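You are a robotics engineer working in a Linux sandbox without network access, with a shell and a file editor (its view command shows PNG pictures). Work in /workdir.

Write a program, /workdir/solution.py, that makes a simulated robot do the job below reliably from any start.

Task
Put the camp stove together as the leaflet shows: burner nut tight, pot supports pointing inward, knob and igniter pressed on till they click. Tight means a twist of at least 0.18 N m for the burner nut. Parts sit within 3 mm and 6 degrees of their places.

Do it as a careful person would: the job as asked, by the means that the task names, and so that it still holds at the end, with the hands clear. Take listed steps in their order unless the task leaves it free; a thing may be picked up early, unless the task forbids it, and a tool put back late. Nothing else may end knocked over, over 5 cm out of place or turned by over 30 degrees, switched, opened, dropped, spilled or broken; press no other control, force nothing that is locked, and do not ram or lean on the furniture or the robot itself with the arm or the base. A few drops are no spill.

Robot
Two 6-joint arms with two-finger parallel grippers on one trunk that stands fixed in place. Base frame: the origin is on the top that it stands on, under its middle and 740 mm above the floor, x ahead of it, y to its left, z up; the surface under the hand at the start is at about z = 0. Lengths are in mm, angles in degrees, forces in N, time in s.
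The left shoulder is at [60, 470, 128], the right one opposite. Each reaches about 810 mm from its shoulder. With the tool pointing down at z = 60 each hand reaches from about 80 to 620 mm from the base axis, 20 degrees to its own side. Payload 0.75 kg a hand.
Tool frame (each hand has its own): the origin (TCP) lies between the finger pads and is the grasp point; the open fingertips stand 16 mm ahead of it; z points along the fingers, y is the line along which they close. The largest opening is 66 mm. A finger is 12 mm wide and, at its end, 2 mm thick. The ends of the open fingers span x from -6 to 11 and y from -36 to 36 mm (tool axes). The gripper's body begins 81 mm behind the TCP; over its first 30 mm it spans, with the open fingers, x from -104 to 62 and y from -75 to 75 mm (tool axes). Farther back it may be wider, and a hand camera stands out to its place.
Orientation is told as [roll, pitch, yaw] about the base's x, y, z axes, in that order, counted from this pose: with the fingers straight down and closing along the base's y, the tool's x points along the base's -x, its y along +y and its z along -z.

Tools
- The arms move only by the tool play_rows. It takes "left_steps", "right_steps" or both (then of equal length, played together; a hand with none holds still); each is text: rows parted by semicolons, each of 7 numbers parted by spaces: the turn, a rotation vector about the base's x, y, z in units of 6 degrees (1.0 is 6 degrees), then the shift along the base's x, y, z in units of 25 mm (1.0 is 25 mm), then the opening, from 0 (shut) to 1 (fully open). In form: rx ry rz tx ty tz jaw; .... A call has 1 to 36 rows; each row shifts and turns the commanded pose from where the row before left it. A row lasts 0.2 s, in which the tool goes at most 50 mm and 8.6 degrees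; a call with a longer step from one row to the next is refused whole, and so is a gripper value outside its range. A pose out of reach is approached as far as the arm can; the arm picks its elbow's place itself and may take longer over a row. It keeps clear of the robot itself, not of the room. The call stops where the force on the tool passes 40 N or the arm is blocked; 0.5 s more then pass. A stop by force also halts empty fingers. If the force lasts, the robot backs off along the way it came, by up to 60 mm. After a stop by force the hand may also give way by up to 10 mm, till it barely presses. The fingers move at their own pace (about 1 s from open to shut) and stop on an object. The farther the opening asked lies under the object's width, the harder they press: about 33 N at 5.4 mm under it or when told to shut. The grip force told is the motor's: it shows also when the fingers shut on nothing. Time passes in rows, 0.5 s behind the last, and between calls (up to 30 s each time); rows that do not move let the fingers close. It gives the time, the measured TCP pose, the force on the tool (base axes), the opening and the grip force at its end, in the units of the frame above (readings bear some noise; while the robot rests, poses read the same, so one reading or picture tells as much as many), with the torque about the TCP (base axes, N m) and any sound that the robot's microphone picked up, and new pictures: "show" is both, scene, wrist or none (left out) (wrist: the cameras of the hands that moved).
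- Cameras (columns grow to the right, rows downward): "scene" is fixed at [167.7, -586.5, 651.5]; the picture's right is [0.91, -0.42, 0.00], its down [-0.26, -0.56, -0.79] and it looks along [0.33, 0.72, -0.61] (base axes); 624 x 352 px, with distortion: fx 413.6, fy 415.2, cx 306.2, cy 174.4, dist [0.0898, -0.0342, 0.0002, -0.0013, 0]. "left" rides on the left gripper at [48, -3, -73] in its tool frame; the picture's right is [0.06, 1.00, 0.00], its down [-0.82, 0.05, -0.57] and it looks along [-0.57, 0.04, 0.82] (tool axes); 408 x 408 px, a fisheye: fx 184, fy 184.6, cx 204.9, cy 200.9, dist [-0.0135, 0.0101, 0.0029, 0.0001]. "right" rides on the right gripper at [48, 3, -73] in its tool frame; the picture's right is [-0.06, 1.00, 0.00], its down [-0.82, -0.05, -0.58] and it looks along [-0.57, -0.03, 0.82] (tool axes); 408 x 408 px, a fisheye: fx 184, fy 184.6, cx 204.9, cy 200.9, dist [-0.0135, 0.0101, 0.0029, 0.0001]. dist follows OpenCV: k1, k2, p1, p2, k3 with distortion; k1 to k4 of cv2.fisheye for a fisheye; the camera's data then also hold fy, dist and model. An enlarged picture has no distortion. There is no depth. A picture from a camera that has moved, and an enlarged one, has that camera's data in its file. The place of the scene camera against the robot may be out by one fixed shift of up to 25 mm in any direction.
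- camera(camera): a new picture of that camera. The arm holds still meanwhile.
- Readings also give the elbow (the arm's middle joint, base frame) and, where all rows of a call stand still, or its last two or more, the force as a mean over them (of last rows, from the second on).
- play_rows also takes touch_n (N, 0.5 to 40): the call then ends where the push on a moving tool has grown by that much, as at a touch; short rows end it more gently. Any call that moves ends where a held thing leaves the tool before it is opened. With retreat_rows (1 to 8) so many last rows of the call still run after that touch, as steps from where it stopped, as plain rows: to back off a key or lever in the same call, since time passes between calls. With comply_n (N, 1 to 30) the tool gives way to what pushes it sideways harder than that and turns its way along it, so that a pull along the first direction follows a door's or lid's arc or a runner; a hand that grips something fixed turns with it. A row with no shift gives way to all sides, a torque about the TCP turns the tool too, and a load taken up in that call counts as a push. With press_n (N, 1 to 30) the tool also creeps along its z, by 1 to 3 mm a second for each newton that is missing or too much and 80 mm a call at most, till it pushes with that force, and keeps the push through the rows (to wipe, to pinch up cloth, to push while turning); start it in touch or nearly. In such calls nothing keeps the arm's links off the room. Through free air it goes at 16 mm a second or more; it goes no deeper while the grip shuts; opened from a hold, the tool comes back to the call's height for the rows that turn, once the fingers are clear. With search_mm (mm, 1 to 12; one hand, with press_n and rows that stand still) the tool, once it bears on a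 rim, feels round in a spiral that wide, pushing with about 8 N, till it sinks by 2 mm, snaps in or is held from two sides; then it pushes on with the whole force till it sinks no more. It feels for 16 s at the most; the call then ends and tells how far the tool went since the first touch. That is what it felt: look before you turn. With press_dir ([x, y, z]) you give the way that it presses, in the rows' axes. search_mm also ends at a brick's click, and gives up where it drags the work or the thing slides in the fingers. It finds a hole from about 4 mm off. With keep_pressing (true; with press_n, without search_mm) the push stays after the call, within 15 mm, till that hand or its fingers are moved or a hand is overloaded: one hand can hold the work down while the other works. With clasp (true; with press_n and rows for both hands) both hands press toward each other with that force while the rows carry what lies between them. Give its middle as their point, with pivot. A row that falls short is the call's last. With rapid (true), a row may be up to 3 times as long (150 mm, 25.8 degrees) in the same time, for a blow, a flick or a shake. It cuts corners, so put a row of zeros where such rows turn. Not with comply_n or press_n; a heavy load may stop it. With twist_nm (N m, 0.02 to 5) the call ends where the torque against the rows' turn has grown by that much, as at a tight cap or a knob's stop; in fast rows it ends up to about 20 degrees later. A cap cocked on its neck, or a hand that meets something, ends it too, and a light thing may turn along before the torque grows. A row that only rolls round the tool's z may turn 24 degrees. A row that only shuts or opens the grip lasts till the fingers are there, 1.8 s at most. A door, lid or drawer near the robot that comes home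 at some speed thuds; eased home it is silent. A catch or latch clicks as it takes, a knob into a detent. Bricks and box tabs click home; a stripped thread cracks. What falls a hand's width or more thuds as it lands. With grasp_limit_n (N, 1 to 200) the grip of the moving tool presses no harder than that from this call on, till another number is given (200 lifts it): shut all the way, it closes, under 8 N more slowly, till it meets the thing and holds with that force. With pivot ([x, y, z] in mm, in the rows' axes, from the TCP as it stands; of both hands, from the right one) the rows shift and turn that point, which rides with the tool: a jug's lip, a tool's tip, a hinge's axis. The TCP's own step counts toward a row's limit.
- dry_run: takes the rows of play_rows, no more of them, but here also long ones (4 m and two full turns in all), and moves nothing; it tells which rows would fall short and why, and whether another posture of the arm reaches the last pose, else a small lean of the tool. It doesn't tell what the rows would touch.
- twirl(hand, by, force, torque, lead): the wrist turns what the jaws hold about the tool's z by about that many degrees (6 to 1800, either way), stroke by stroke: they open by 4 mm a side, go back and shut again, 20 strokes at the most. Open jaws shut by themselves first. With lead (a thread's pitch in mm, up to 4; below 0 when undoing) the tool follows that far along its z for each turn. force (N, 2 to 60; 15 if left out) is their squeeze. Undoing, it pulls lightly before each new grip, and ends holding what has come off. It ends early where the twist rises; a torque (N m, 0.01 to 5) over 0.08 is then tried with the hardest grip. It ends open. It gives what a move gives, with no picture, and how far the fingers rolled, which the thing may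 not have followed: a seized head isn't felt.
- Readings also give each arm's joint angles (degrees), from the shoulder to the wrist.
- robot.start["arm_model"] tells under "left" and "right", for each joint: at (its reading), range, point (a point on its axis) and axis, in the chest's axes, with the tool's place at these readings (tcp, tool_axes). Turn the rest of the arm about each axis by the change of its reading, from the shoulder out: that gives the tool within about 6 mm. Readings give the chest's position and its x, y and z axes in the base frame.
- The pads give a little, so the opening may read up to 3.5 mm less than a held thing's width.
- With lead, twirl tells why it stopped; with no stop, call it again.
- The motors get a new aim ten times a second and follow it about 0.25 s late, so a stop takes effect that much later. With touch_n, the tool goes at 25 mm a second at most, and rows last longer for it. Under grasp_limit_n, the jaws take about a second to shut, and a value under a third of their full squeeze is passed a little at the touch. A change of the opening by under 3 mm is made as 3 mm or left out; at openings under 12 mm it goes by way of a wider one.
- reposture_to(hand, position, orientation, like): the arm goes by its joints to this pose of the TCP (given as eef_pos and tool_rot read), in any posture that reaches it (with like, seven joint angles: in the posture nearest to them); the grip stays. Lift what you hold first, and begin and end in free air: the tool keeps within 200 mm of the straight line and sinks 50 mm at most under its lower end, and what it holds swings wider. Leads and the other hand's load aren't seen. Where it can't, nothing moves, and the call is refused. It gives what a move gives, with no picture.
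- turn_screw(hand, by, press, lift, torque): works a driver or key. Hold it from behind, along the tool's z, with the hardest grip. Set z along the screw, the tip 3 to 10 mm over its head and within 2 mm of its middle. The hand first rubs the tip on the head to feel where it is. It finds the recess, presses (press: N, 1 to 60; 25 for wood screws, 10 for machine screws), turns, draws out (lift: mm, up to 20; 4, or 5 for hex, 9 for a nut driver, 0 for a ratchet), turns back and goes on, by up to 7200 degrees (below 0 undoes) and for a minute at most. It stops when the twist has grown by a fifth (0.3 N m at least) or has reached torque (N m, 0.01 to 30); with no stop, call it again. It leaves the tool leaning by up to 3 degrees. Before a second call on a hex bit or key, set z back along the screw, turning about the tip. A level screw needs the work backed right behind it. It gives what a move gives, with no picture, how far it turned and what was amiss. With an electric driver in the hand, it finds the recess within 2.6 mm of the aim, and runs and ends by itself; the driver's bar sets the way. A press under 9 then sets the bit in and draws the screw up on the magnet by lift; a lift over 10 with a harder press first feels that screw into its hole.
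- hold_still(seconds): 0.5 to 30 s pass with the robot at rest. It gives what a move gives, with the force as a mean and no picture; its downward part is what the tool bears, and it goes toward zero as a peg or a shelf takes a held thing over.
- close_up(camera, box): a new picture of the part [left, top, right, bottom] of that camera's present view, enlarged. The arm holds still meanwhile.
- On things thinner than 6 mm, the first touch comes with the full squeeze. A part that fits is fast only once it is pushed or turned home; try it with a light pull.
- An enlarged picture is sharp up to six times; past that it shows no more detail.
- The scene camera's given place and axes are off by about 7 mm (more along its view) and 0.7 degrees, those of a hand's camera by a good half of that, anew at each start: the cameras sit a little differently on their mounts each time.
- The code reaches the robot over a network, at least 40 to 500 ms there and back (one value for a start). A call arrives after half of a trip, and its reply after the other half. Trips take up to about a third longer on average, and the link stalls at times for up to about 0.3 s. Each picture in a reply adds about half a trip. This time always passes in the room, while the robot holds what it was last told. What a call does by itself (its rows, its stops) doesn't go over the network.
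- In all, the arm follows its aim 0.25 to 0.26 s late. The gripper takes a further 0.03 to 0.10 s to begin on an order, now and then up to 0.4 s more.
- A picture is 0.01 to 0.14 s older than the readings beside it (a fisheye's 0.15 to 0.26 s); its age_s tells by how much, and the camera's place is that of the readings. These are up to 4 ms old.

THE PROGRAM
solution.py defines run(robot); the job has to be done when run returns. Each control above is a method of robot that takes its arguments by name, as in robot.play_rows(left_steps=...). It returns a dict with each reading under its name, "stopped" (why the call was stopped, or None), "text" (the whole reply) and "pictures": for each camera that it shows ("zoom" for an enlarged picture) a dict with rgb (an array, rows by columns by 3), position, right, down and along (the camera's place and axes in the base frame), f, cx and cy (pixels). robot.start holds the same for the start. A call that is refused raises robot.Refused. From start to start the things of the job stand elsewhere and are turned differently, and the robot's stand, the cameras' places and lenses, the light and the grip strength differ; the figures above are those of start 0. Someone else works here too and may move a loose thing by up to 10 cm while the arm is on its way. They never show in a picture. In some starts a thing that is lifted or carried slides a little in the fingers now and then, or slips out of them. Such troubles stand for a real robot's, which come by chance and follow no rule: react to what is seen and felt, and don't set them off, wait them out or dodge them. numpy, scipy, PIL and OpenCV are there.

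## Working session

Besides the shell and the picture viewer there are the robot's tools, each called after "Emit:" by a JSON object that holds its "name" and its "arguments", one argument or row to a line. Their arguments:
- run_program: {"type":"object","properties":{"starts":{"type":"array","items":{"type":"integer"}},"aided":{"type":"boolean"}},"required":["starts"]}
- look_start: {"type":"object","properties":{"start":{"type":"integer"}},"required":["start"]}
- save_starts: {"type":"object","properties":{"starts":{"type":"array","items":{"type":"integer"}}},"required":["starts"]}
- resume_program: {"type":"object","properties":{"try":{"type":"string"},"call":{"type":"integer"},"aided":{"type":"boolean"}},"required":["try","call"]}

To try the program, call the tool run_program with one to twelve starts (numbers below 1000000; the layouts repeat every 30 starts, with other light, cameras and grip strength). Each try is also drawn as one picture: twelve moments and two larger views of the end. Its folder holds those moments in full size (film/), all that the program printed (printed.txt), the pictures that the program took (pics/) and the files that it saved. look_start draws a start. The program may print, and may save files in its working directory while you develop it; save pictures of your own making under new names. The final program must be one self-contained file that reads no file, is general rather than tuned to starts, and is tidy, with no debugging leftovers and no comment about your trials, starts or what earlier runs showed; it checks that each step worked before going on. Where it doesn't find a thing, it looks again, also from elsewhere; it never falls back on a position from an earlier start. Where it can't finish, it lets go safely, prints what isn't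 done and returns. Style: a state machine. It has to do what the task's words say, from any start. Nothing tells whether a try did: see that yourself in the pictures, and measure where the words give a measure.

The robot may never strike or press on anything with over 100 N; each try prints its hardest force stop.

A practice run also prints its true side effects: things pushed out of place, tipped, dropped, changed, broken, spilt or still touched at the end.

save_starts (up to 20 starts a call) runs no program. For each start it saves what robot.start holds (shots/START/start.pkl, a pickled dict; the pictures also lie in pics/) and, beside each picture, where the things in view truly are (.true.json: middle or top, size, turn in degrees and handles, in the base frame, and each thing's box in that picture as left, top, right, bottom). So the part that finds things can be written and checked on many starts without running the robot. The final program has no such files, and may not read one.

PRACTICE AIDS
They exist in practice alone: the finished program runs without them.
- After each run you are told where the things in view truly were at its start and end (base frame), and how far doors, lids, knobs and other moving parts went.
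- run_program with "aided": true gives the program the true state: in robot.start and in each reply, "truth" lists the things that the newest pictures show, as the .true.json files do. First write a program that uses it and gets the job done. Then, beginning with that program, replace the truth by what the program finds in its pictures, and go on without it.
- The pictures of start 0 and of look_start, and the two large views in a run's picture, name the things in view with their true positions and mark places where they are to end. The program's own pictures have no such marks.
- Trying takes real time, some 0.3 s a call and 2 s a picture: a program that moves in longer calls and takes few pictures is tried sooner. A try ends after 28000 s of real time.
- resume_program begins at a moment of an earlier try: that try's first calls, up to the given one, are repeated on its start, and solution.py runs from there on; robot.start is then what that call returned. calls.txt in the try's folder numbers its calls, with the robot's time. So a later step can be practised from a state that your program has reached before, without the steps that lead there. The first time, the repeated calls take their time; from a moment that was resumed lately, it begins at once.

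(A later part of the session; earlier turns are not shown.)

```bash
cd /workdir && cat src/70_job.py
```

```text
# ----------------------------------------------------------------- the job

TIGHT = 0.29            # N m: the twist that is asked for, and a margin for the wrist's friction
MOST_ATTEMPTS = 16      # plans for one step
MOST_ROUNDS = 5         # searches of the whole table for one thing
MOST_STROKES = 14       # of the wrist on the nut

# Places for looking over the table: x, y toward the arm's own side, and tilt.
LOOKOUTS = [(230, 110, -10), (340, 110, 0), (400, 110, 20), (400, 320, 20), (340, 320, 0), (230, 320, -10)]
# How they are varied from one round to the next: x, y, z and yaw.
ROUNDS = [(0, 0, 250, 0), (-50, -70, 215, 0), (-20, 70, 230, -35), (-60, 0, 280, 35), (0, -40, 190, -20)]
# Views of the stove that show an arm's errors: how much nearer, how far round, z, yaw and tilt.
CALIBRATION_VIEWS = [(110, 0, 230, 0, 0), (0, 0, 170, 0, 0), (130, 0, 150, 0, 20),
                     (0, -3, 150, 110, 0), (0, 3, 150, -110, 0)]


class State(Enum):
    PREPARE = auto()
    PLAN = auto()
    SURVEY = auto()
    CALIBRATE = auto()
    GRIP = auto()
    LIFT = auto()
    INSERT = auto()
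    SET_DOWN = auto()
    DRAG = auto()
    TIGHTEN = auto()
    REWIND = auto()
    PRESS = auto()
    CHECK = auto()
    RECOVER = auto()
    FINISH = auto()
    DONE = auto()


class Job:
    """The state machine. Each state is a method of its name that gives the next state or raises Trouble."""

    def __init__(self, robot):
        self.link = Link(robot)
        self.arms = [Arm(self.link, side) for side in ("left", "right")]
        self.scene = Scene()
        self.planner = Planner(self.scene, self.arms)
        self.arm = self.arms[0]     # the one at work; the other one is parked
        self.prepared = self.calibrated = self.inspected = False
        self.move = None
        self.work = None            # the state that follows the grip
        self.attempts = self.rounds = self.strokes = self.pulls = 0

    def run(self):
        state = State.PREPARE
        while state is not State.DONE:
            try:
                state = getattr(self, state.name.lower())()
            except Trouble as trouble:
                print(f"{state.name.lower()}: {trouble}")
                state = {State.RECOVER: State.PLAN, State.FINISH: State.DONE}.get(state, State.RECOVER)
        undone = [part.shape.name for part in self.scene.parts if not part.home]
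        print(f"Not done: {', '.join(undone)}." if undone else "The stove is put together.")

    # What several states share

    def park(self, arm, ahead=0):
        point = np.array([280 + ahead, 430 * arm.sign, 230])
        arm.follow(self.planner.route(arm, shift(*point) @ pointing_down(arm.azimuth(point))), rest=3)

    def travel(self, arm, pose):
        if arm is not self.arm:
            self.park(self.arm)
            self.arm = arm
        arm.follow(self.planner.route(arm, pose), rest=3)

    def hover(self, arm, pose):
        """Goes to the height for travel over a pose."""
        self.travel(arm, self.planner.ascent(arm, pose)[-1])

    def holds(self, piece):
        return max(piece.shape.width - 4.5, 2.0) < self.arm.width < piece.shape.width + 2

    def let_go(self, piece):
        self.arm.relax()
        self.arm.set_jaw(opening_for(piece.shape))
        self.hover(self.arm, self.arm.pose)

    @staticmethod
    def vantage(arm, point, nearer, aside, height, yaw, tilt):
        """A pose for looking at a point of the table, well short of where the leaflet may stand."""
        distance = min(length((point - arm.shoulder)[:2]), 490) - nearer
        pose = (standing(*arm.shoulder[:2], arm.azimuth(point) + aside) @ shift(max(distance, 190), 0, height)
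                @ pointing_down(yaw, tilt))
        pose[0, 3] = min(pose[0, 3], 400)
        return pose

    def lookouts(self, wanted):
        """Arms and their poses for a search: first where the wanted things were last, then all over the table."""
        for piece in wanted:
            if piece.place is not None:
                point = origin(piece.pose)
                arm = min(self.arms, key=lambda arm: length(point - arm.shoulder) + 120 * (arm is not self.arm))
                yield arm, self.vantage(arm, point, *CALIBRATION_VIEWS[0])
        dx, dy, z, yaw = ROUNDS[self.rounds % len(ROUNDS)]
        for arm in sorted(self.arms, key=lambda arm: arm is not self.arm):
            for x, y, tilt in LOOKOUTS:
                yield arm, shift(x + dx, (y + dy) * arm.sign, z) @ pointing_down(yaw * arm.sign, tilt)

    # The states

    def prepare(self):
        """Parks the arms and finds out where their cameras sit."""
        for arm in self.arms:
            arm.jaw = OPENING
            self.park(arm, ahead=(0, 70, -70)[self.attempts % 3])
        for arm in self.arms:
            arm.find_fingers()
        self.prepared = True
        return State.PLAN

    def plan(self):
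        """Decides what comes next."""
        scene = self.scene
        self.move = None
        self.attempts += 1
        if self.attempts > MOST_ATTEMPTS or self.rounds >= MOST_ROUNDS:
            return State.FINISH
        if not self.prepared:
            return State.PREPARE
        if not self.calibrated:
            return State.SURVEY if scene.stove.lost else State.CALIBRATE
        if scene.due() is None and not self.inspected:
            self.inspected = True
            for part in scene.parts[scene.parts.index(scene.nut):-1]:
                part.home = False
        part = scene.due()
        if part is None:
            return State.FINISH
        needed = [scene.stove, part] + [scene.block] * (part.carrier is scene.block)
        if any(piece in needed or self.rounds < 2 for piece in scene.missing()):
            return State.SURVEY
        if part.firm:
            return State.CHECK
        self.move = self.planner.next_move(part)
        if self.move.put is None:
            self.work = State.TIGHTEN if part is scene.nut else State.PRESS
        elif self.move.piece is scene.stove or self.move.piece.seat:
            self.work = State.DRAG
        else:
            self.work = State.LIFT
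        self.strokes = self.pulls = 0
        return State.LIFT if isinstance(self.move.piece.carrier, Arm) else State.GRIP

    def survey(self):
        """Looks over the table for what is missing; before the calibration, for the stove alone."""
        scene = self.scene

        def wanted():
            return [piece for piece in scene.missing() if self.calibrated or piece is scene.stove]

        views = []
        for arm, pose in self.lookouts(wanted()):
            if arm.slack(pose) > 0:
                self.travel(arm, pose)
                views.append(arm.look())
                for piece in wanted():
                    if piece.lost:
                        scene.seek(views[-1], piece)
            if not wanted() and not (self.calibrated and scene.leaflet.lost):
                break
        if self.calibrated and scene.leaflet.lost:
            scene.find_leaflet(views)
        self.rounds = self.rounds + 1 if wanted() else 0
        return State.PLAN

    def calibrate(self):
        """Shows each camera the stove from several sides, to learn where its arm truly is."""
        stove = self.scene.stove
        calibration = Calibration(self.arms, stove.pose)
        for arm in self.arms:
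            for index, numbers in enumerate(CALIBRATION_VIEWS):
                self.travel(arm, self.vantage(arm, origin(stove.pose), *numbers))
                if index == 0:
                    self.scene.seek(arm.look(), stove)
                view = arm.look_at(carry(stove.pose, STOVE.landmarks), 16)
                match = view.match_resting(STOVE, stove.pose, [], 18, swivel=4, sag=4, rise=16)
                if match.share < GOOD_SHARE or calibration.add(view, match) > 8:
                    stove.lose()
                    raise Trouble("the stove is not where it was")
                stove.ride(None, standing(*calibration.place))
        self.calibrated = True
        return State.PLAN

    def grip(self):
        """Takes hold of the move's piece, looking at it from above and again from close by."""
        piece, stance = self.move.piece, self.move.take
        arm, hold = stance.arm, stance.spin @ inverse(stance.grip.held)
        arm.jaw = OPENING
        self.hover(arm, stance.tool)
        pose = self.scene.locate(arm, piece, 14, swivel=8)
        arm.jaw = opening_for(piece.shape)
        self.travel(arm, shift(z=piece.shape.bite + 9) @ pose @ hold)
        pose = self.scene.locate(arm, piece, 4, swivel=3)
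        arm.glide(pose @ hold, step=5, rest=2)
        self.shut_on(piece, pose @ hold)
        if self.work is State.LIFT:
            held = inverse(arm.pose) @ pose @ stance.spin
            held[1, 3] -= carry(held, origin(inverse(stance.grip.held) @ FINGERTIPS))[1]
            piece.ride(arm, arm.pose @ held)
        return self.work

    def shut_on(self, piece, tool):
        self.arm.settle(tool, across=0.9)
        self.arm.set_jaw(0)
        if not self.holds(piece):
            raise Trouble(f"the fingers did not shut on the {piece.shape.name}")

    def lift(self):
        """Lifts the part and sees how it sits in the fingers."""
        arm, part = self.move.take.arm, self.move.piece
        if arm is self.arm and origin(part.pose)[2] < 40:
            arm.glide(shift(z=part.shape.bite + 8) @ arm.pose, step=4, rest=0)
        self.hover(arm, arm.pose)
        self.scene.see_in_hand(arm, part, 5)
        return State.INSERT if self.move.seat else State.SET_DOWN

    def insert(self):
        """Lines the part up over its seat and lowers it in."""
        arm, part, seat, scene = self.arm, self.move.piece, self.move.seat, self.scene

        def target(stove):
            return stove @ seat.pose @ self.move.put.spin

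        def tool(stove, height):
            return target(stove) @ shift(z=seat.entry + height) @ inverse(part.place)

        self.hover(arm, tool(scene.stove.pose, 4))
        stove = scene.locate(arm, scene.stove, 12, swivel=6)
        self.travel(arm, tool(stove, 10))
        for _ in range(3):
            stove = scene.locate(arm, scene.stove, 4, swivel=0)
            scene.see_in_hand(arm, part, 3)
            miss = origin(inverse(target(stove)) @ part.pose)
            if length(miss[:2]) < 0.7 and miss[2] < seat.entry + 7:
                break
            arm.settle(tool(stove, 4), part.place, across=0.5, height=2.5)
        snaps = self.link.snaps
        self.lower_in(part, target(stove), seat)
        part.put_on(scene.stove, seat, seat.perch)
        part.firm = not seat.perch or self.link.snaps > snaps
        if not part.firm and part is not scene.nut and abs(self.move.take.grip.tilt) <= 30:
            return State.PRESS
        self.let_go(part)
        return State.PLAN

    def lower_in(self, part, target, seat):
        """Lowers a held part from over a seat's mouth; where it catches, the hand feels for the way in."""
        arm = self.arm

        def tool(height):
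            return target @ shift(z=height) @ inverse(part.place)

        def height():
            if not self.holds(part):
                raise Trouble(f"the {part.shape.name} slipped out")
            return origin(inverse(target) @ part.pose)[2]

        arm.glide(tool(max(seat.entry - 8, seat.perch - 1)), step=2.5, rest=2, touching=True)
        if height() > max(seat.entry - 3, seat.perch + 2):
            arm.relax()
            arm.feel_in(8, 2.5)
        if seat.perch + 2 < height() < seat.entry - 3:
            arm.follow(arm.line(tool(height()), tool(seat.perch - 1), 5), rest=2, touching=True)
        for force in (3, 8):
            if height() < seat.entry - 1.5:
                arm.press(tool(max(seat.perch - 1, height() - 3)), part.place, force)
            if height() < seat.perch + 2:
                return
        raise Trouble(f"the {part.shape.name} did not go in")

    def set_down(self):
        """Puts the part down on a free place of the table."""
        arm, part = self.arm, self.move.piece
        target = self.move.put.tool @ self.move.take.grip.held
        tool = target @ inverse(part.place)
        self.travel(arm, shift(z=14) @ tool)
        arm.glide(shift(z=-2) @ tool, step=3, rest=2, touching=True)
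        arm.press(shift(z=-2) @ tool, part.place, 2)
        part.ride(None, target @ inverse(self.move.put.spin))
        self.let_go(part)
        return State.PLAN

    def drag(self):
        """Slides the stove over the table, holding it by its post or nut."""
        arm, stove = self.arm, self.scene.stove
        start, way = arm.pose, origin(self.move.put.tool) - origin(self.move.take.tool)
        path = arm.line(start, shift(*way) @ start, 8)
        arm.follow([joints + arm.strain(joints, FINGERTIPS, 4 * unit(way)) for joints in path], rest=3, touching=True)
        stove.slide_to(shift(*origin(arm.pose) - origin(start)) @ stove.pose)
        self.let_go(self.move.piece)
        self.scene.locate(arm, stove, 10, swivel=27)
        return State.PLAN

    def tighten(self):
        """One stroke of the wrist on the nut. The hand bears down so that the stove does not turn along."""
        arm, nut = self.arm, self.scene.nut
        nearly_down = nut.clearance < 2.0
        arm.press(arm.pose, FINGERTIPS, 12 if nearly_down else 5)
        if arm.roll(WIND, 7 if nearly_down else 18, twist_nm=0.08)["stopped"] and arm.joints[5] < WIND - 15:
            arm.press(arm.pose, FINGERTIPS, min(14 + 4 * self.pulls, 22))
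            self.pulls += 1
            farthest = min(arm.joints[5] + 30, WIND + 12)
            while arm.twist < TIGHT and arm.aim[5] < farthest:
                arm.roll(arm.aim[5] + np.clip((TIGHT - arm.twist) / 0.02, 2, 5))
            nut.firm = arm.twist >= TIGHT
        self.strokes += 1
        if not nut.firm and self.strokes < MOST_STROKES:
            return State.REWIND
        self.let_go(nut)
        self.scene.locate(arm, self.scene.stove, 6, swivel=27)
        return State.PLAN

    def rewind(self):
        """Opens, turns the wrist back and takes the nut anew."""
        arm, nut = self.arm, self.scene.nut
        arm.relax()
        arm.set_jaw(opening_for(NUT))
        arm.roll(-WIND, 22)
        self.scene.locate(arm, self.scene.stove, 4, swivel=27 if self.pulls else 9)
        centre = origin(self.scene.locate(arm, nut, 3, swivel=0, carrier_too=False))
        self.shut_on(nut, standing(*centre[:2], bearing(-arm.pose[:3, 0]), centre[2]) @ inverse(TWIST_GRIP.held))
        return State.TIGHTEN

    def press(self):
        """Pushes a part home on its seat, harder and harder till it clicks if it is one that does."""
        arm, part = self.arm, self.move.piece
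        start, snaps = arm.pose, self.link.snaps
        for force in (8, 14, 19, 24, 28, 31) if part.seat.perch else (6, 10):
            sunk = origin(arm.pose)[2] - origin(start)[2]
            if arm.press(shift(z=sunk - 1) @ start, FINGERTIPS, force)["stopped"] or self.link.snaps > snaps:
                break
        part.firm = not part.seat.perch or self.link.snaps > snaps
        if not part.firm:
            raise Trouble(f"the {part.shape.name} did not click")
        self.let_go(part)
        return State.PLAN

    def check(self):
        """Looks whether the part that is due sits as it should."""
        part = self.scene.due()
        stance = min(self.planner.stances(part, part.pose, steepest=40), default=None,
                     key=lambda stance: stance.cost + stance.grip.cost + 2 * (stance.arm is not self.arm))
        if stance is None:
            raise Trouble(f"no camera gets near the {part.shape.name}")
        stance.arm.jaw = OPENING
        self.hover(stance.arm, stance.tool)
        stove = self.scene.locate(stance.arm, self.scene.stove, 8, swivel=6)
        miss = inverse(stove @ part.seat.pose) @ self.scene.locate_on(stance.arm, part, stove)
        if length(origin(miss)[:2]) > 2.5 or origin(miss)[2] > 2.2 or lean(miss) > 5:
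            part.firm = False
            raise Trouble(f"the {part.shape.name} does not sit right")
        part.home = True
        self.attempts = 0
        return State.PLAN

    def recover(self):
        """Finds out what the hand still holds, frees it and takes it up."""
        arm, move, scene = self.arm, self.move, self.scene
        if move:
            self.planner.failures += [move.put if move.piece.carrier is arm else move.take]
        for part in scene.riders(arm):
            if not self.holds(part):
                over = move and move.seat and length(origin(inverse(scene.stove.pose @ move.seat.pose) @ part.pose)[:2]) < 6
                part.put_on(scene.stove, move.seat, move.seat.perch) if over else part.lose()
        arm.relax()
        if not scene.riders(arm) and arm.jaw == 0:
            arm.set_jaw(opening_for(move.piece.shape) if move else OPENING)
        self.hover(arm, arm.pose)
        return State.PLAN

    def finish(self):
        """Puts down what is still held and takes the hands clear."""
        for arm in self.arms:
            for part in self.scene.riders(arm):
                self.hover(arm, arm.pose)
                self.move = self.planner.relay(part) if part.shape is not SUPPORT else None
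                if self.move:
                    self.set_down()
        self.park(self.arm)
        return State.DONE


def run(robot):
    Job(robot).run()
```

```bash
cd /workdir && cat src/40_arm.py src/50_scene.py
```

```text
# -------------------------------------------------------------------- arms

# How far each joint's command must lead before friction lets the joint move.
STICTION = np.array([0.08, 0.60, 0.27, 0.11, 0.13, 0.09])
STIFFNESS = np.radians([43e3, 265e3, 227e3, 10e3, 37e3, 10.4e3])   # N mm for a degree of lead


class Link:
    """The way to the robot; it keeps the newest readings and counts the clicks that are heard."""

    def __init__(self, robot):
        self.robot = robot
        self.readings = dict(robot.start)
        self.snaps = 0

    def call(self, control, **arguments):
        try:
            reply = getattr(self.robot, control)(**arguments)
        except self.robot.Refused as refusal:
            raise Trouble(f"{control} was refused: {refusal}") from refusal
        self.readings.update(reply)
        self.snaps += any(line.startswith("heard") and ("snap" in line or "click" in line)
                          for line in reply["text"].splitlines())
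        return reply


class Arm:
    """One arm. Its poses are true ones: the readings, put right by what its camera has seen."""

    def __init__(self, link, side):
        self.link, self.side = link, side
        start = link.robot.start
        self.shoulder = np.add(start["arm_model"][side]["point"][1], start["chest position"])
        self.sign = np.sign(self.shoulder[1])
        self.lens = start["pictures"][side]
        self.told_mount = inverse(self._read_pose()) @ camera_pose(self.lens)
        self.fingers_mount = self.mount = self.told_mount
        self.offsets = np.zeros(6)
        self.aim = self.joints
        self.jaw = OPENING
        self.wood = np.array([195.0, 175.0, 146.0], np.float32)
        self.balance(self.lens)

    def _read_pose(self):
        pose = shift(*self.link.readings[self.side + "_eef_pos"])
        pose[:3, :3] = Rotation.from_euler("xyz", self.link.readings[self.side + "_tool_rot"], degrees=True).as_matrix()
        return pose @ about_y(180)

    @property
    def joints(self):
        return backward(self.shoulder, self._read_pose())

    @property
    def width(self):
        return self.link.readings[self.side + "_width"]

    @property
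    def twist(self):
        """The torque with which the hand turns what it holds clockwise."""
        return -np.dot(self.link.readings[self.side + "_wrist_torque"], self.pose[:3, 2])

    @property
    def pose(self):
        return self.pose_at(self.joints)

    def pose_at(self, joints):
        return forward(self.shoulder, joints + self.offsets)

    def joints_for(self, poses):
        return backward(self.shoulder, poses) - self.offsets

    def slack(self, poses):
        """How far the joint nearest to its limit is from it at each pose; below 0 it is out of reach."""
        joints = self.joints_for(poses)
        return np.minimum(joints - JOINT_LOW, JOINT_HIGH - joints).min(-1)

    def azimuth(self, point):
        return bearing(np.asarray(point)[:2] - self.shoulder[:2])

    # Moving

    def _rows(self, aims):
        """The rows that take the command through these joint angles, cut to the allowed size."""
        rows, last = [], self.aim
        for aim in aims:
            a, b = forward(self.shoulder, last), forward(self.shoulder, aim)
            most = 8.0 if (aim - last)[:5].any() else 22.0
            pieces = 1 + int(max(angle_between(a, b) / most, length(origin(b) - origin(a)) / 45))
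            for k in range(1, pieces + 1):
                b = forward(self.shoulder, last + (aim - last) * k / pieces)
                numbers = np.r_[to_vector(b @ inverse(a))[:3] / 6, (origin(b) - origin(a)) / 25, self.jaw / OPENING]
                rows.append(" ".join(f"{number:.4f}" for number in numbers))
                a = b
            last = aim
        return rows

    def command(self, aims, **options):
        """Plays commanded joint angles and gives the reply."""
        rows = self._rows(aims)
        self.aim = np.array(aims[-1])
        for first in range(0, len(rows), 36):
            reply = self.link.call("play_rows", **{self.side + "_steps": ";".join(rows[first:first + 36])}, **options)
            if reply["stopped"] or "out of reach" in reply["text"]:
                self.aim = self.joints
                break
        return reply

    def follow(self, path, rest=1, touching=False, **options):
        """Moves through joint angles, each joint's command leading by its friction."""
        before = self.joints
        lead = np.clip(self.aim - before, -STICTION, STICTION)
        aims, last = [], before
        for k, joints in enumerate(path):
            ahead = path[min(k + 1, len(path) - 1)] - last
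            lead = np.where(np.abs(ahead) > 0.04, np.sign(ahead) * STICTION, lead)
            aims.append(joints + lead)
            last = joints
        reply = self.command(aims + aims[-1:] * rest, **options)
        if not touching:
            if reply["stopped"] or "out of reach" in reply["text"]:
                raise Trouble(f"the {self.side} arm was held up ({reply['stopped'] or 'out of reach'})")
            now = self.joints
            moved = (now - before) * np.sign(lead) > 0.12
            self.aim = now + np.where(moved, np.sign(lead) * STICTION, np.clip(self.aim - now, -STICTION, STICTION))
        return reply

    def line(self, start, end, step):
        """Joint angles along the straight way between two poses, easing in and out."""
        turn, move = to_vector(end @ inverse(start))[:3], origin(end) - origin(start)
        count = 1 + int(1.3 * max(length(move) / step, length(turn) / 6))
        share = np.arange(1, count + 1) / count
        share = 0.4 * share + 0.6 * share ** 2 * (3 - 2 * share)
        return [self.joints_for(shift(*s * move) @ turned_about(origin(start), s * turn, start)) for s in share]

    def swing(self, start, end):
        """Joint angles along the joints' own straight way between two poses."""
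        first, last = self.joints_for(start), self.joints_for(end)
        count = 1 + int(max(np.abs(last - first).max() / 7, length(origin(end) - origin(start)) / 32))
        return [first + (last - first) * k / count for k in range(1, count + 1)]

    def glide(self, pose, step=15.0, **options):
        return self.follow(self.line(self.pose, pose, step), **options)

    def settle(self, pose, point=FINGERTIPS, across=0.6, height=1.2, tries=4):
        """Corrects the hand till a point of it is where it would be at the pose; tells if it is."""
        for attempt in range(tries + 1):
            miss = origin(self.pose @ point) - origin(pose @ point)
            if length(miss[:2]) < across and abs(miss[2]) < height:
                return True
            if attempt < tries:
                self.follow([self.joints_for(pose)], rest=2)
        return False

    def strain(self, joints, point, force):
        """The lead that makes the joints push with this force (a vector) at a point of the tool."""
        places = np.array([origin(self.pose_at(joints + nudge) @ point) for nudge in 1e-3 * np.eye(6)])
        rates = (places - origin(self.pose_at(joints) @ point)) / 1e-3
        return np.degrees(rates @ force) / STIFFNESS

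    def press(self, pose, point, force, rows=6):
        """Moves toward the pose while a downward push at a point of the tool grows to this force."""
        start, joints = self.aim, self.joints_for(pose)
        strain = self.strain(joints, point, (0, 0, -force))
        end = joints + strain + np.clip(3 * strain, -STICTION, STICTION)
        return self.command([start + (end - start) * min(1, k / rows) for k in range(1, rows + 3)])

    def feel_in(self, force, width):
        """Lets the robot feel round for the hole under what it holds, and push that down it."""
        self.link.call("play_rows", **{self.side + "_steps": ";".join(self._rows([self.aim] * 3))},
                       press_n=force, search_mm=width, press_dir=[0, 0, -1])
        self.aim = self.joints

    def roll(self, angle, step=8.0, **options):
        """Turns the wrist alone, to this commanded angle."""
        start, count = self.aim, 1 + int(abs(angle - self.aim[5]) / step)
        return self.command([np.r_[start[:5], start[5] + (angle - start[5]) * min(1, k / count)]
                             for k in range(1, count + 3)], **options)

    def relax(self):
        self.command([self.joints] * 2)

    def set_jaw(self, width):
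        self.jaw = float(np.clip(width, 0, OPENING))
        self.command([self.aim] * 2)

    # Seeing

    def balance(self, picture):
        wood = wood_colour(picture["rgb"])
        if wood is not None:
            self.wood = wood

    def look(self):
        picture = self.link.call("camera", camera=self.side)["pictures"][self.side]
        self.balance(picture)
        return View(picture, self)

    def look_at(self, points, margin=0.0):
        """An enlarged picture that takes in these points and a margin round them."""
        local = carry(inverse(self.pose @ self.mount), np.atleast_2d(points))
        pixels = lens_pixels(self.lens, local)
        extra = self.lens["f"] * np.arctan(margin / length(local))[:, None]
        low, high = (pixels - extra).min(0), (pixels + extra).max(0)
        middle, half = (low + high) / 2, np.maximum((high - low) / 2, 22)
        margins = np.where(half < 45, 15, 45)   # a wide picture is stretched too much near the rim
        low, high = np.clip(middle - half, margins, 320), np.clip(middle + half, 88, 408 - margins)
        reply = self.link.call("close_up", camera=self.side, box=[int(v) for v in np.r_[low, high]])
        return View(reply["pictures"]["zoom"], self)

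    def find_fingers(self):
        """Finds where the camera really sits, from how the open fingers show in it."""
        edges = carry_edges(inverse(FINGERTIPS), finger_edges(self.width))
        view = self.look_at(carry(self.pose @ FINGERTIPS, edges[:, :3]), 12)
        expected = view.tool @ FINGERTIPS
        match = view.match(expected, lambda eye: edges, (14, 12, 14), (0.3, 0.3, 0.3, 8, 8, 8))
        if match.share < 0.6:
            raise Trouble(f"the {self.side} camera does not make out its fingers")
        self.fingers_mount = self.mount = FINGERTIPS @ inverse(match.pose) @ view.camera


class Calibration:
    """Works out the arms' joint offsets from the poses in which their cameras saw the stove."""
    DOUBT = np.r_[[1.8] * 6, [0.25] * 3, 0.7, 0.7, 0.3]
    LOOSENESS = np.diag(np.square([0.15, 0.15, 0.15, 0.7, 0.7, 0.7]))

    def __init__(self, arms, stove):
        self.arms = arms
        self.errors = np.zeros((len(arms), 12))     # of each arm's joints and camera mount
        self.place = np.r_[origin(stove)[:2], bearing(stove[:3, 0])]
        self.sightings = []

    def _mount(self, index, errors):
        return FINGERTIPS @ from_vector(errors[6:]) @ inverse(FINGERTIPS) @ self.arms[index].fingers_mount

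    def _misfits(self, unknowns):
        errors, stove = unknowns[:-3].reshape(self.errors.shape), standing(*unknowns[-3:])
        mounts = [self._mount(index, row) for index, row in enumerate(errors)]
        parts = [(errors / self.DOUBT).ravel()]
        for index, joints, camera_in_stove, weight in self.sightings:
            camera = forward(self.arms[index].shoulder, joints + errors[index, :6]) @ mounts[index]
            parts.append(weight @ to_vector(camera_in_stove @ inverse(camera) @ stove))
        return np.concatenate(parts)

    def add(self, view, match):
        """Takes in a sighting of the stove and gives how far it is from the best fit."""
        weight = np.linalg.inv(np.linalg.cholesky(match.spread + self.LOOSENESS))
        self.sightings.append((self.arms.index(view.arm), view.joints, inverse(match.pose) @ view.camera, weight))
        fit = least_squares(self._misfits, np.r_[self.errors.ravel(), self.place], loss="soft_l1", f_scale=2.0,
                            xtol=1e-5, ftol=1e-4)
        self.errors, self.place = fit.x[:-3].reshape(self.errors.shape), fit.x[-3:]
        for index, arm in enumerate(self.arms):
            arm.offsets, arm.mount = self.errors[index, :6], self._mount(index, self.errors[index])
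        return length(fit.fun[-6:])


# ------------------------------------------------------- what stands where

GOOD_SHARE = 0.5    # of a thing's edges must be found for it to count as seen


@dataclass(eq=False)
class Piece:
    """A thing of the job, and what is known about it."""
    shape: object
    seats: list = ()
    carrier: object = None      # the arm or piece that it rides on; None on the table
    place: np.ndarray = None    # its pose on the carrier
    lost: bool = True
    seat: Seat = None           # the seat that it has been put on
    firm: bool = False          # it needs no more pressing or screwing
    home: bool = False          # and it has been seen to sit right

    @property
    def pose(self):
        return self.place if self.carrier is None else self.carrier.pose @ self.place

    @property
    def solids(self):
        return [solid.moved(self.pose) for solid in self.shape.solids]

    @property
    def loose(self):
        return self.carrier is None and isinstance(self.shape, Turned)

    @property
    def clearance(self):
        """How far above its seat it is."""
        return origin(self.place)[2] - origin(self.seat.pose)[2]

    def ride(self, carrier, pose):
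        self.carrier, self.place = carrier, pose if carrier is None else inverse(carrier.pose) @ pose
        self.lost = False

    def slide_to(self, seen):
        """Takes over the place and yaw at which it was seen; it stays level and at its height."""
        pose = self.pose
        turn = to_vector(seen @ inverse(pose))[2]
        self.ride(self.carrier, shift(*(origin(seen) - origin(pose))[:2]) @ turned_about(origin(pose), (0, 0, turn), pose))

    def put_on(self, stove, seat, height=0.0):
        self.ride(stove, stove.pose @ seat.pose @ shift(z=height))
        self.seat = seat

    def lose(self):
        """It is not where it was thought to be."""
        self.carrier, self.place = None, self.pose
        self.lost, self.seat, self.firm, self.home = True, None, False, False


class Scene:
    """The things on the table, and the ways to find them in pictures."""

    def __init__(self):
        self.stove, self.block, self.leaflet = Piece(STOVE), Piece(BLOCK), Piece(LEAFLET)
        self.parts = [Piece(shape, seats) for shape, seats in STEPS]
        self.nut, self.igniter = (self.alike(shape)[0] for shape in (NUT, IGNITER))
        self.supports = self.alike(SUPPORT)
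        for support, slot in zip(self.supports, BLOCK.slots):
            support.carrier, support.place, support.lost = self.block, slot, False

    def alike(self, shape):
        return [part for part in self.parts if part.shape is shape]

    def riders(self, carrier):
        return [part for part in self.parts if part.carrier is carrier]

    def known(self, but=()):
        return [piece for piece in [self.stove, self.block, self.leaflet] + self.parts
                if not piece.lost and piece not in but and not (piece.carrier is self.block and self.block.lost)]

    def solids(self, but=()):
        return ROBOT + [solid for piece in self.known(but) for solid in piece.solids]

    def free_seats(self, part):
        taken = [other.seat for other in self.parts]
        return [seat for seat in part.seats if seat not in taken]

    def due(self):
        """The part of the first step that is not done; of like parts, one that is in hand or on its seat."""
        waiting = [part for part in self.parts if not part.home]
        alike = [part for part in waiting if part.shape is waiting[0].shape]
        return min(alike, key=lambda part: (not isinstance(part.carrier, Arm), part.seat is None, part.lost), default=None)

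    def missing(self):
        return [piece for piece in [self.stove, self.block] + self.parts if piece.lost]

    def blockers(self, piece):
        """What may hide a piece, apart from itself."""
        return [solid for solid in self.solids(but=[piece]) if solid.distance(origin(piece.pose)) < 200]

    # Finding a thing near where it is expected

    def _match(self, arm, piece, expected, reach, **doubts):
        view = arm.look_at(carry(expected, piece.shape.landmarks), reach + 3)
        match = view.match_resting(piece.shape, expected, self.blockers(piece), reach, **doubts)
        if match.share < GOOD_SHARE:
            (self.block if piece.carrier is self.block else piece).lose()
            raise Trouble(f"the {piece.shape.name} is not where it was")
        return match.pose

    def locate(self, arm, piece, reach, swivel, carrier_too=True):
        """Looks at a piece and gives its pose as this arm sees it."""
        if piece.seat:
            return self.locate_on(arm, piece, self.locate(arm, self.stove, reach, swivel) if carrier_too else self.stove.pose)
        upright_round = isinstance(piece.shape, Turned) and not piece.shape.lying
        pose = self._match(arm, piece, piece.pose, reach, swivel=0 if upright_round else swivel,
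                           sag=2.0 if piece is self.stove else 0.5)
        if piece.carrier is self.block:
            self.block.slide_to(pose @ inverse(piece.place))
        else:
            piece.slide_to(pose)
        return pose

    def locate_on(self, arm, part, stove):
        """Looks at a part on its seat, given the stove's pose as this arm sees it."""
        pose = self._match(arm, part, stove @ part.place, 2.5, sag=2.0, rise=8)
        part.put_on(self.stove, part.seat, origin(inverse(stove @ part.seat.pose) @ pose)[2])
        return pose

    def see_in_hand(self, arm, part, reach):
        """Looks how a held part sits in the fingers, which close along its y axis."""
        view = arm.look_at(carry(part.pose, part.shape.landmarks), reach + 4)
        for slide, turns in ((reach, [0]), (12, range(-24, 25, 8))):
            match = view.match(view.tool @ part.place, part.shape.edges, (slide, 1.5, slide),
                               (1, 3 + max(turns), 1, slide, 1.5, slide), [(0, turn, 0) for turn in turns], [])
            if match.share > GOOD_SHARE:
                part.place = inverse(view.tool) @ match.pose
                return
        raise Trouble(f"the {part.shape.name} is not made out in the fingers")

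    # Seeking in a wide picture; each find is confirmed in an enlarged one

    def seek(self, view, piece):
        if piece is self.stove:
            self._seek_stove(view)
        elif piece is self.block:
            self._seek_block(view)
        elif isinstance(piece.shape, Turned):
            self._seek_part(view, piece)

    def _seek_stove(self, view):
        score, pose = view.seek(Colour.GREEN, STOVE.top, footprint(STOVE.solids[:2], 10), 140, range(0, 360, 10))
        if score > 0.72:
            self.stove.place = pose
            close = view.arm.look_at(carry(pose, STOVE.landmarks), 15)
            match = close.match_resting(STOVE, pose, self.blockers(self.stove), 18, swivel=9, sag=4, rise=18)
            if match.share > GOOD_SHARE:
                self.stove.slide_to(match.pose)

    def _seek_block(self, view):
        supports = self.riders(self.block)
        tops = [box((-31, -3.5, 60), (11, 3.5, 80)).moved(support.place) for support in supports]
        first = self.block.place is None
        yaws = np.arange(0, 180, 5) if first else bearing(self.block.place[:3, 0]) + np.arange(-45, 46, 5)
        score, pose = view.seek(Colour.GREY, 79.5, footprint(tops, 76), 70, yaws, self.solids())
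        if score < 0.3:
            return
        if first:
            spots = [edge_arc(BLOCK.hole, radius, 12)[:, :3] for radius in (3, 8)]
            pose = min(pose, pose @ about_z(180), key=lambda side: view.colours_at(side, np.vstack(spots)).sum(1).min())
        slot = min((support.place for support in supports), key=lambda place: view.eye_in(pose @ place)[1] ** 2)
        close = view.arm.look_at(carry(pose @ slot, SUPPORT.landmarks), 14)
        match = close.match_resting(SUPPORT, pose @ slot, [BLOCK.solids[0].moved(pose)], 8, swivel=6, sag=1.5, rise=8)
        if match.share > GOOD_SHARE:
            self.block.place = pose
            self.block.slide_to(match.pose @ inverse(slot))

    def _seek_part(self, view, part):
        shape = part.shape
        height = shape.radius + 2 if shape.lying else shape.height - 1
        outline = footprint([solid.moved(shape.rest) for solid in shape.solids], height)
        known = self.solids()
        score, place = view.seek(shape.colour, height, outline, 30, range(0, 360, 30) if shape.lying else (0,), known)
        if score < 0.42:
            return
        close = view.arm.look_at(carry(place @ shape.rest, shape.landmarks), 14)
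        alike = [other for other in self.parts if other.carrier is None and isinstance(other.shape, Turned)
                 and other.shape.colour == shape.colour and abs(other.shape.radius - shape.radius) < 2]
        guesses = [place @ about_z(yaw) @ shape.rest for yaw in (range(0, 360, 45) if shape.lying else (0,))]
        fits = []
        for other in alike:
            for guess in guesses:
                match = close.match_resting(other.shape, guess, known, 12, swivel=12 * shape.lying, sag=1.0)
                fits.append((match.share * close.paint_share(other.shape, match.pose, known), match, other, guess))
        worth, match, other, guess = max(fits, key=lambda fit: fit[0])
        if worth > 0.35 and match.share > GOOD_SHARE:
            news = other.lost
            other.place = guess
            other.slide_to(match.pose)
            if part.lost and news:
                self._seek_part(view, part)

    def find_leaflet(self, views):
        """Finds the leaflet's stand by where the table is covered in all of these wide pictures."""
        cells = map_cells(np.arange(380, 750, CELL), np.arange(-560, 560, CELL), 0.0)
        labels = np.array([view.labels_at(cells) for view in views])
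        table = (labels == Colour.WOOD).any(0).astype(np.float32)
        covered = (labels != Colour.HIDDEN).any(0) - table
        front = footprint([box((0, -210, -9), (90, 210, 9))], 0)
        score, pose = best_place(cells, covered - table, table, front, 230, range(-20, 21, 2))
        if score > 0.5:
            self.leaflet.ride(None, pose)
```

```bash
cd /workdir && cat src/60_planner.py
```

```text
# ---------------------------------------------------------------- planning

TRAVEL_HEIGHT = 120.0   # hands and their loads pass over all but the leaflet at this height
WIND = 150.0            # the wrist turns the nut from minus this angle to this angle
DETOUR = 4.0            # what it costs to put a part down elsewhere first
DRAGGING = 2.5          # what it costs to drag the stove
HOPELESS = 25.0         # what a step counts that no hand can do


@dataclass(frozen=True)
class Stance:
    """How a hand stands at a thing."""
    arm: Arm
    grip: Grip
    spin: np.ndarray        # of the grip about the thing's axis
    tool: np.ndarray
    cost: float
    in_way: Piece = None    # a loose part that has to go first


@dataclass(frozen=True)
class Move:
    """A piece is taken in one stance and brought to another, at a seat or on the table.

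    Without a second stance, it is on its seat already and is to be screwed or pressed home.
    """
    piece: Piece
    take: Stance
    put: Stance
    seat: Seat = None

    @property
    def cost(self):
        return self.take.grip.cost + self.take.cost + self.put.cost


def cheapest(options):
    return min(filter(None, options), key=lambda option: option.cost, default=None)


def effort(arm, tools, rise):
    """What it costs an arm to stand at each of these poses and to rise from there; infinite if it cannot."""
    raised = shift(z=rise) @ tools
    joints, slack = arm.joints_for(tools), np.minimum(arm.slack(tools), arm.slack(raised))
    steady = np.abs(arm.joints_for(raised) - joints).max(-1) < 45
    cost = (np.clip(1 - slack / 12, 0, 1) + (joints[..., 3] / 90) ** 2 + 0.4 * (joints[..., 5] / 170) ** 2
            + 8 * np.abs(tools[..., 2, 1]))
    return np.where((slack > 0) & steady, cost, np.inf)


def room(tools, width, solids):
    """The room between the solids and the hand at each pose; 1 is ample, and at 0 they touch."""
    points, radii = hand_balls(width)
    places = points @ tools[:, :3, :3].transpose(0, 2, 1) + tools[:, None, :3, 3]
    gaps = np.min([solid.distance(places) for solid in solids], axis=0) - radii
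    return (gaps / np.minimum(2 + 0.6 * (TIP_Z - points[:, 2]), 14)).min(-1)


def pinch(rooms):
    return np.where(rooms > 0.3, 3 * np.clip(1 - rooms, 0, 1) ** 2, np.inf)


def rise_at(piece, seat=None):
    """How far the hand must be able to go straight up from a piece."""
    return max(piece.shape.bite, seat.entry if seat else 0) + 12


class Planner:
    """Chooses hands, grips, places and ways."""

    def __init__(self, scene, arms):
        self.scene, self.arms = scene, arms
        self.failures = []      # the stances in which something went wrong

    # Stances

    def _crowding(self, piece, tools):
        """What the hand's surroundings cost at each pose, and the loose part that is in its way there."""
        width, middle = opening_for(piece.shape), origin(tools[0])
        others = [other for other in self.scene.known(but=[piece]) if not isinstance(other.carrier, Arm)]
        fixed = ROBOT + [solid for other in others if not other.loose for solid in other.solids]
        costs = pinch(room(tools, width, [TABLE] + [solid for solid in fixed if solid.distance(middle) < 260]))
        in_way = np.full(len(tools), None)
        for other in others:
            if other.loose and length(origin(other.pose) - middle) < 220:
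                extra = pinch(room(tools, width, other.solids))
                in_way[np.isinf(extra)] = other
                costs += np.minimum(extra, DETOUR + 2)
        return costs, in_way

    def _shunning(self, arm, tools):
        """What each pose costs for being like one in which something went wrong."""
        costs = np.zeros(len(tools))
        for failure in self.failures:
            if failure.arm is arm:
                near = length(tools[:, :3, 3] - origin(failure.tool)) < 30
                costs += 0.7 * near * np.clip(1 - angle_between(tools, failure.tool) / 50, 0, 1)
        return costs

    def stance(self, arm, piece, grip, pose, seat=None):
        """The arm's best stance with this grip on a piece at this pose, or None."""
        tools = pose @ piece.shape.spins @ inverse(grip.held)
        costs = effort(arm, tools, rise_at(piece, seat)) + self._shunning(arm, tools)
        usable = np.flatnonzero(costs < 8)
        if not len(usable):
            return None
        crowding, in_way = self._crowding(piece, tools[usable])
        costs = costs[usable] + crowding
        best = costs.argmin()
        if np.isinf(costs[best]):
            return None
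        return Stance(arm, grip, piece.shape.spins[usable[best]], tools[usable[best]], costs[best], in_way[best])

    def stances(self, piece, pose, seat=None, steepest=180):
        """The best stance of each free arm with each grip that is tilted by no more than steepest."""
        stances = [self.stance(arm, piece, grip, pose, seat) for arm in self.arms for grip in piece.shape.grips
                   if abs(grip.tilt) <= steepest and not self.scene.riders(arm)]
        return list(filter(None, stances))

    def twister(self, arm, nut):
        """The stance in which the arm turns the nut, with the wrist wound back, or None."""
        tools = nut.pose @ ANY_SPIN @ inverse(TWIST_GRIP.held)
        crowding, _ = self._crowding(nut, tools)
        cost = effort(arm, tools, rise_at(nut)).min() + crowding.max()
        if np.isinf(cost):
            return None
        best = np.abs(arm.joints_for(tools)[:, 5] + WIND).argmin()
        return Stance(arm, TWIST_GRIP, ANY_SPIN[best], tools[best], cost + self._shunning(arm, tools)[best])

    def finisher(self, part):
        """The stance from which a part on its seat is best screwed or pressed home, or None."""
        if part.shape is NUT:
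            return cheapest(self.twister(arm, part) for arm in self.arms)
        return cheapest(replace(stance, cost=stance.cost + stance.grip.cost + abs(stance.grip.tilt) / 20)
                        for stance in self.stances(part, part.pose, steepest=30))

    # Moves

    def _takes(self, part):
        """The stances in which a part can be taken; for a held part, the one that it is in."""
        if isinstance(part.carrier, Arm):
            tilt = np.degrees(np.arccos(-part.place[2, 2]))
            return [Stance(part.carrier, Grip(part.place, tilt, 0.0), np.eye(4), part.carrier.pose, 0.0)]
        return self.stances(part, part.pose)

    def _moves(self, piece, takes, pose, seat=None):
        for take in takes:
            put = self.stance(take.arm, piece, take.grip, pose, seat)
            if put:
                yield Move(piece, take, put, seat)

    def delivery(self, parts):
        """The best move that brings one of these like parts to a free seat, or None."""
        moves = []
        for part in parts:
            takes = [take for take in self._takes(part) if abs(take.grip.tilt) < 52]
            for seat in self.scene.free_seats(part):
                moves += self._moves(part, takes, self.scene.stove.pose @ seat.pose, seat)
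        return cheapest(moves)

    def _spots(self, part, keep_clear):
        """Free places on the table, each with what its narrowness and distance cost."""
        cells = map_cells(np.arange(130, 470, 20), np.arange(-380, 390, 20), 8.0).reshape(-1, 3)
        solids = self.scene.solids(but=[part]) + keep_clear
        gaps = np.min([solid.distance(cells) for solid in solids], axis=0) - part.shape.radius
        farthest = np.max([length(cells - arm.shoulder) for arm in self.arms], axis=0)
        costs = np.clip(70 - gaps, 0, None) / 25 + np.clip(farthest - 540, 0, None) / 100
        spots = []
        for index in np.argsort(costs):
            if gaps[index] > 25 and len(spots) < 24 and all(length(cells[index] - other) > 45 for other, _ in spots):
                spots.append((cells[index], costs[index]))
        return spots

    def relay(self, part, keep_clear=(), limit=np.inf):
        """The best move that puts a part down at a free place, counting its way on to its seat.

        Gives None unless both together cost less than the limit.
        """
        takes = sorted((take for take in self._takes(part) if not take.in_way), key=lambda take: take.cost)
        seat = part.seats[0]
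        puts = self.stances(replace(part, carrier=None), self.scene.stove.pose @ seat.pose, seat, steepest=45)
        best, least = None, limit
        for cell, cost in self._spots(part, list(keep_clear)):
            for yaw in range(0, 360, 30) if part.shape.lying else (0,):
                pose = standing(*cell[:2], yaw) @ part.shape.rest
                onward = cheapest(self._moves(part, puts, pose))
                total = cost + (onward.cost if onward else HOPELESS)
                if total < least:
                    move = cheapest(move for move in self._moves(part, takes, pose) if not move.put.in_way)
                    if move and total + move.cost < least:
                        best, least = move, total + move.cost
        return best

    # The stove's place

    def _burden(self, part, seat, places):
        """What a step would cost by reach alone, with the stove at each of these places."""
        def put(arm, grip):
            tools = (places @ seat.pose)[:, None] @ part.shape.spins[::2] @ inverse(grip.held)
            return effort(arm, tools, rise_at(part, seat)).min(1)

        puts = {(arm, grip): grip.cost + put(arm, grip)
                for arm in self.arms for grip in part.shape.grips if abs(grip.tilt) <= 45}
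        anyhow = np.min(list(puts.values()), axis=0)
        ways = [anyhow + (HOPELESS if part.shape is SUPPORT else DETOUR)]
        if part.lost or part.seat or isinstance(part.carrier, Arm):
            ways.append(anyhow)
        else:
            ways += [take.cost + puts[take.arm, take.grip] for take in self.stances(part, part.pose, steepest=45)]
        cost = np.min(ways, axis=0)
        if seat.perch:
            finishing = [TWIST_GRIP] if part.shape is NUT else [grip for grip in part.shape.grips if 0 <= grip.tilt <= 20]
            cost += np.min([grip.cost + put(arm, grip) for arm in self.arms for grip in finishing], axis=0)
        return np.minimum(cost, HOPELESS + length(places[:, :2, 3] - (250, 0)) / 50)

    def _cramping(self, place):
        """What the igniter's slanted way in would cost with the stove at this place and built up."""
        if self.scene.igniter.seat:
            return 0.0
        future = Scene()
        future.block, future.leaflet = self.scene.block, self.scene.leaflet
        future.stove.ride(None, place)
        for part in future.parts[:future.parts.index(future.igniter) + 1]:
            part.put_on(future.stove, future.free_seats(part)[0])
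        planner, igniter = Planner(future, self.arms), future.igniter
        best = cheapest(planner.stance(arm, igniter, grip, igniter.pose, igniter.seat)
                        for arm in self.arms for grip in IGNITER.grips if -50 < grip.tilt < -35)
        return best.cost if best else HOPELESS

    def _burdens(self, places):
        """What the remaining steps would cost at each place: those before the nut, and the others."""
        early, late = np.zeros((2, len(places)))
        sockets = iter(self.scene.free_seats(self.scene.supports[0]))
        for part in self.scene.parts:
            if not part.firm:
                seat = part.seat or (next(sockets) if part.shape is SUPPORT else part.seats[0])
                total = early if self.scene.parts.index(part) < self.scene.parts.index(self.scene.nut) else late
                total += self._burden(part, seat, places)
        return early, late

    def _in_path(self, place):
        """The pieces that the stove would meet on its straight way to a place."""
        start = self.scene.stove.pose
        way = np.linspace(0, 1, 16)[:, None, None] * (origin(place) - origin(start))
        points = carry(start, STOVE.landmarks * (1, 1, 0.3)) + way

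        def met(solids):
            gaps = np.min([solid.distance(points) for solid in solids], axis=(0, 2))
            return gaps.min() < min(18, gaps[0] - 2)

        others = [other for other in self.scene.known(but=[self.scene.stove]) if other.carrier is None]
        return [other for other in others if met(other.solids)] + [None] * bool(met(ROBOT))

    def drag(self):
        """The move that drags the stove to a better place, or clears its way there; None if it is best left."""
        stove, nut = self.scene.stove, self.scene.nut
        ways = map_cells(np.arange(160, 430, 15), np.arange(-190, 120, 15), 0.0).reshape(-1, 3) - origin(stove.pose)
        ways = np.vstack([np.zeros(3), ways[length(ways) > 25]])
        places = np.array([shift(*way) @ stove.pose for way in ways])
        early, late = self._burdens(places)
        # While earlier steps are due, a second drag can still mend the later ones.
        cap = late.min() + DRAGGING + 3.5 if early.any() else np.inf
        bounds = early + np.minimum(late, cap) + length(ways) / 150

        def burden(index):
            return early[index] + min(late[index] + self._cramping(places[index]), cap) + length(ways[index]) / 150

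        best, least = None, burden(0) - DRAGGING
        handle = nut if nut.carrier is stove else stove
        takes = [take for take in self.stances(handle, handle.pose) if not take.in_way] if bounds.min() < least else []
        for index in np.argsort(bounds):
            if bounds[index] >= least:
                break
            met = self._in_path(places[index])
            if bounds[index] + DETOUR * len(met) >= least or not all(other and other.loose for other in met):
                continue
            move = cheapest(self._dragged(handle, take, ways[index]) for take in takes)
            cost = burden(index) + DETOUR * len(met) + move.cost / 2 if move else np.inf
            if cost < least:
                best, least = (move, met, ways[index]), cost
        if best is None:
            return None
        move, met, way = best
        swept = [solid.moved(shift(*share * way)) for solid in stove.solids[:2] for share in np.linspace(0, 1, 6)]
        return self.relay(met[0], swept) if met else move

    @staticmethod
    def _dragged(handle, take, way):
        """The move in which the hand keeps its orientation all along this way, or None."""
        tools = np.array([shift(*share * way) @ take.tool for share in np.linspace(0, 1, 5)])
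        cost = effort(take.arm, tools, rise_at(handle)).max()
        if np.isfinite(cost) and np.abs(np.diff(take.arm.joints_for(tools), axis=0)).max() < 45:
            return Move(handle, take, replace(take, tool=tools[-1], cost=cost))
        return None

    def next_move(self, part):
        """What to do next so that this part, or one like it, gets home."""
        held = isinstance(part.carrier, Arm)
        move = None if held else self.drag()
        if move:
            return move
        if part.seat:
            stance = self.finisher(part)
            move = stance and Move(part, stance, None, part.seat)
        else:
            move = self.delivery([part] if held else [other for other in self.scene.alike(part.shape)
                                                      if not other.seat and not other.lost])
            if part.shape is not SUPPORT and (move is None or move.cost > DETOUR + 2):
                move = self.relay(part, limit=move.cost - DETOUR - 1 if move else np.inf if held else HOPELESS) or move
        if move is None:
            raise Trouble(f"no hand can bring the {part.shape.name} home")
        crowded = [stance for stance in (move.take, move.put) if stance and stance.in_way]
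        return self.clearing(crowded[0]) if crowded else move

    def clearing(self, stance):
        """The move that takes away the loose part that is in a stance's way."""
        move = self.relay(stance.in_way, [cylinder(110, 0, 50, *origin(stance.tool)[:2])])
        if move is None:
            raise Trouble(f"the {stance.in_way.shape.name} is in the way")
        return move

    # Ways

    def _lowest(self, arm, tools):
        """The height of the lowest point of the hand and its load at each pose."""
        points = [hand_balls(OPENING)[0]] + [carry(part.place, part.shape.landmarks) for part in self.scene.riders(arm)]
        return (tools[..., 2, :3] @ np.vstack(points).T).min(-1) + tools[..., 2, 3]

    def ascent(self, arm, pose):
        """From a pose to the height for travel: straight up while the arm reaches, then leaning outward."""
        ups = [shift(z=z) @ pose for z in np.linspace(max(0, TRAVEL_HEIGHT - self._lowest(arm, pose)), 0, 12)]
        axis = about_z(arm.azimuth(origin(pose)))[:3, 1]
        leaning = [turned_about(origin(ups[0]), -angle * axis, ups[0]) for angle in range(0, 60, 4)]

        def reached(other):
            return arm.slack(other) > 0 and np.abs(arm.joints_for(other) - arm.joints_for(pose)).max() < 100

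        straight = next(filter(reached, ups), pose)
        return [pose, straight, next(filter(reached, leaning), straight)]

    def route(self, arm, goal):
        """Joint angles that take the hand up, across and down to a pose."""
        def lines(poses):
            return [joints for a, b in pairwise(poses) if not np.allclose(a, b, atol=0.01) for joints in arm.line(a, b, 22)]

        def tucked(pose):
            return standing(*arm.shoulder[:2], arm.azimuth(origin(pose))) @ shift(300, 0, 250) @ pointing_down(0)

        up, down = self.ascent(arm, arm.pose), self.ascent(arm, goal)[::-1]
        start, end = up[-1], down[0]
        tall = ROBOT + ([] if self.scene.leaflet.lost else self.scene.leaflet.solids)
        ways = []
        for stops in ([], [tucked(start)], [tucked(end)], [tucked(start), tucked(end)]):
            across = [joints for a, b in pairwise([start] + stops + [end]) for joints in arm.swing(a, b)]
            tools = np.array([start] + [arm.pose_at(joints) for joints in across])
            ease = np.minimum(room(tools, OPENING, tall), (self._lowest(arm, tools) - TRAVEL_HEIGHT + 28) / 14)
            ways.append((min(ease.min() / max(min(1.0, 0.8 * ease[0], 0.8 * ease[-1]), 0.1), 1.0), across))
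        return lines(up) + max(ways, key=lambda way: way[0])[1] + lines(down)
```

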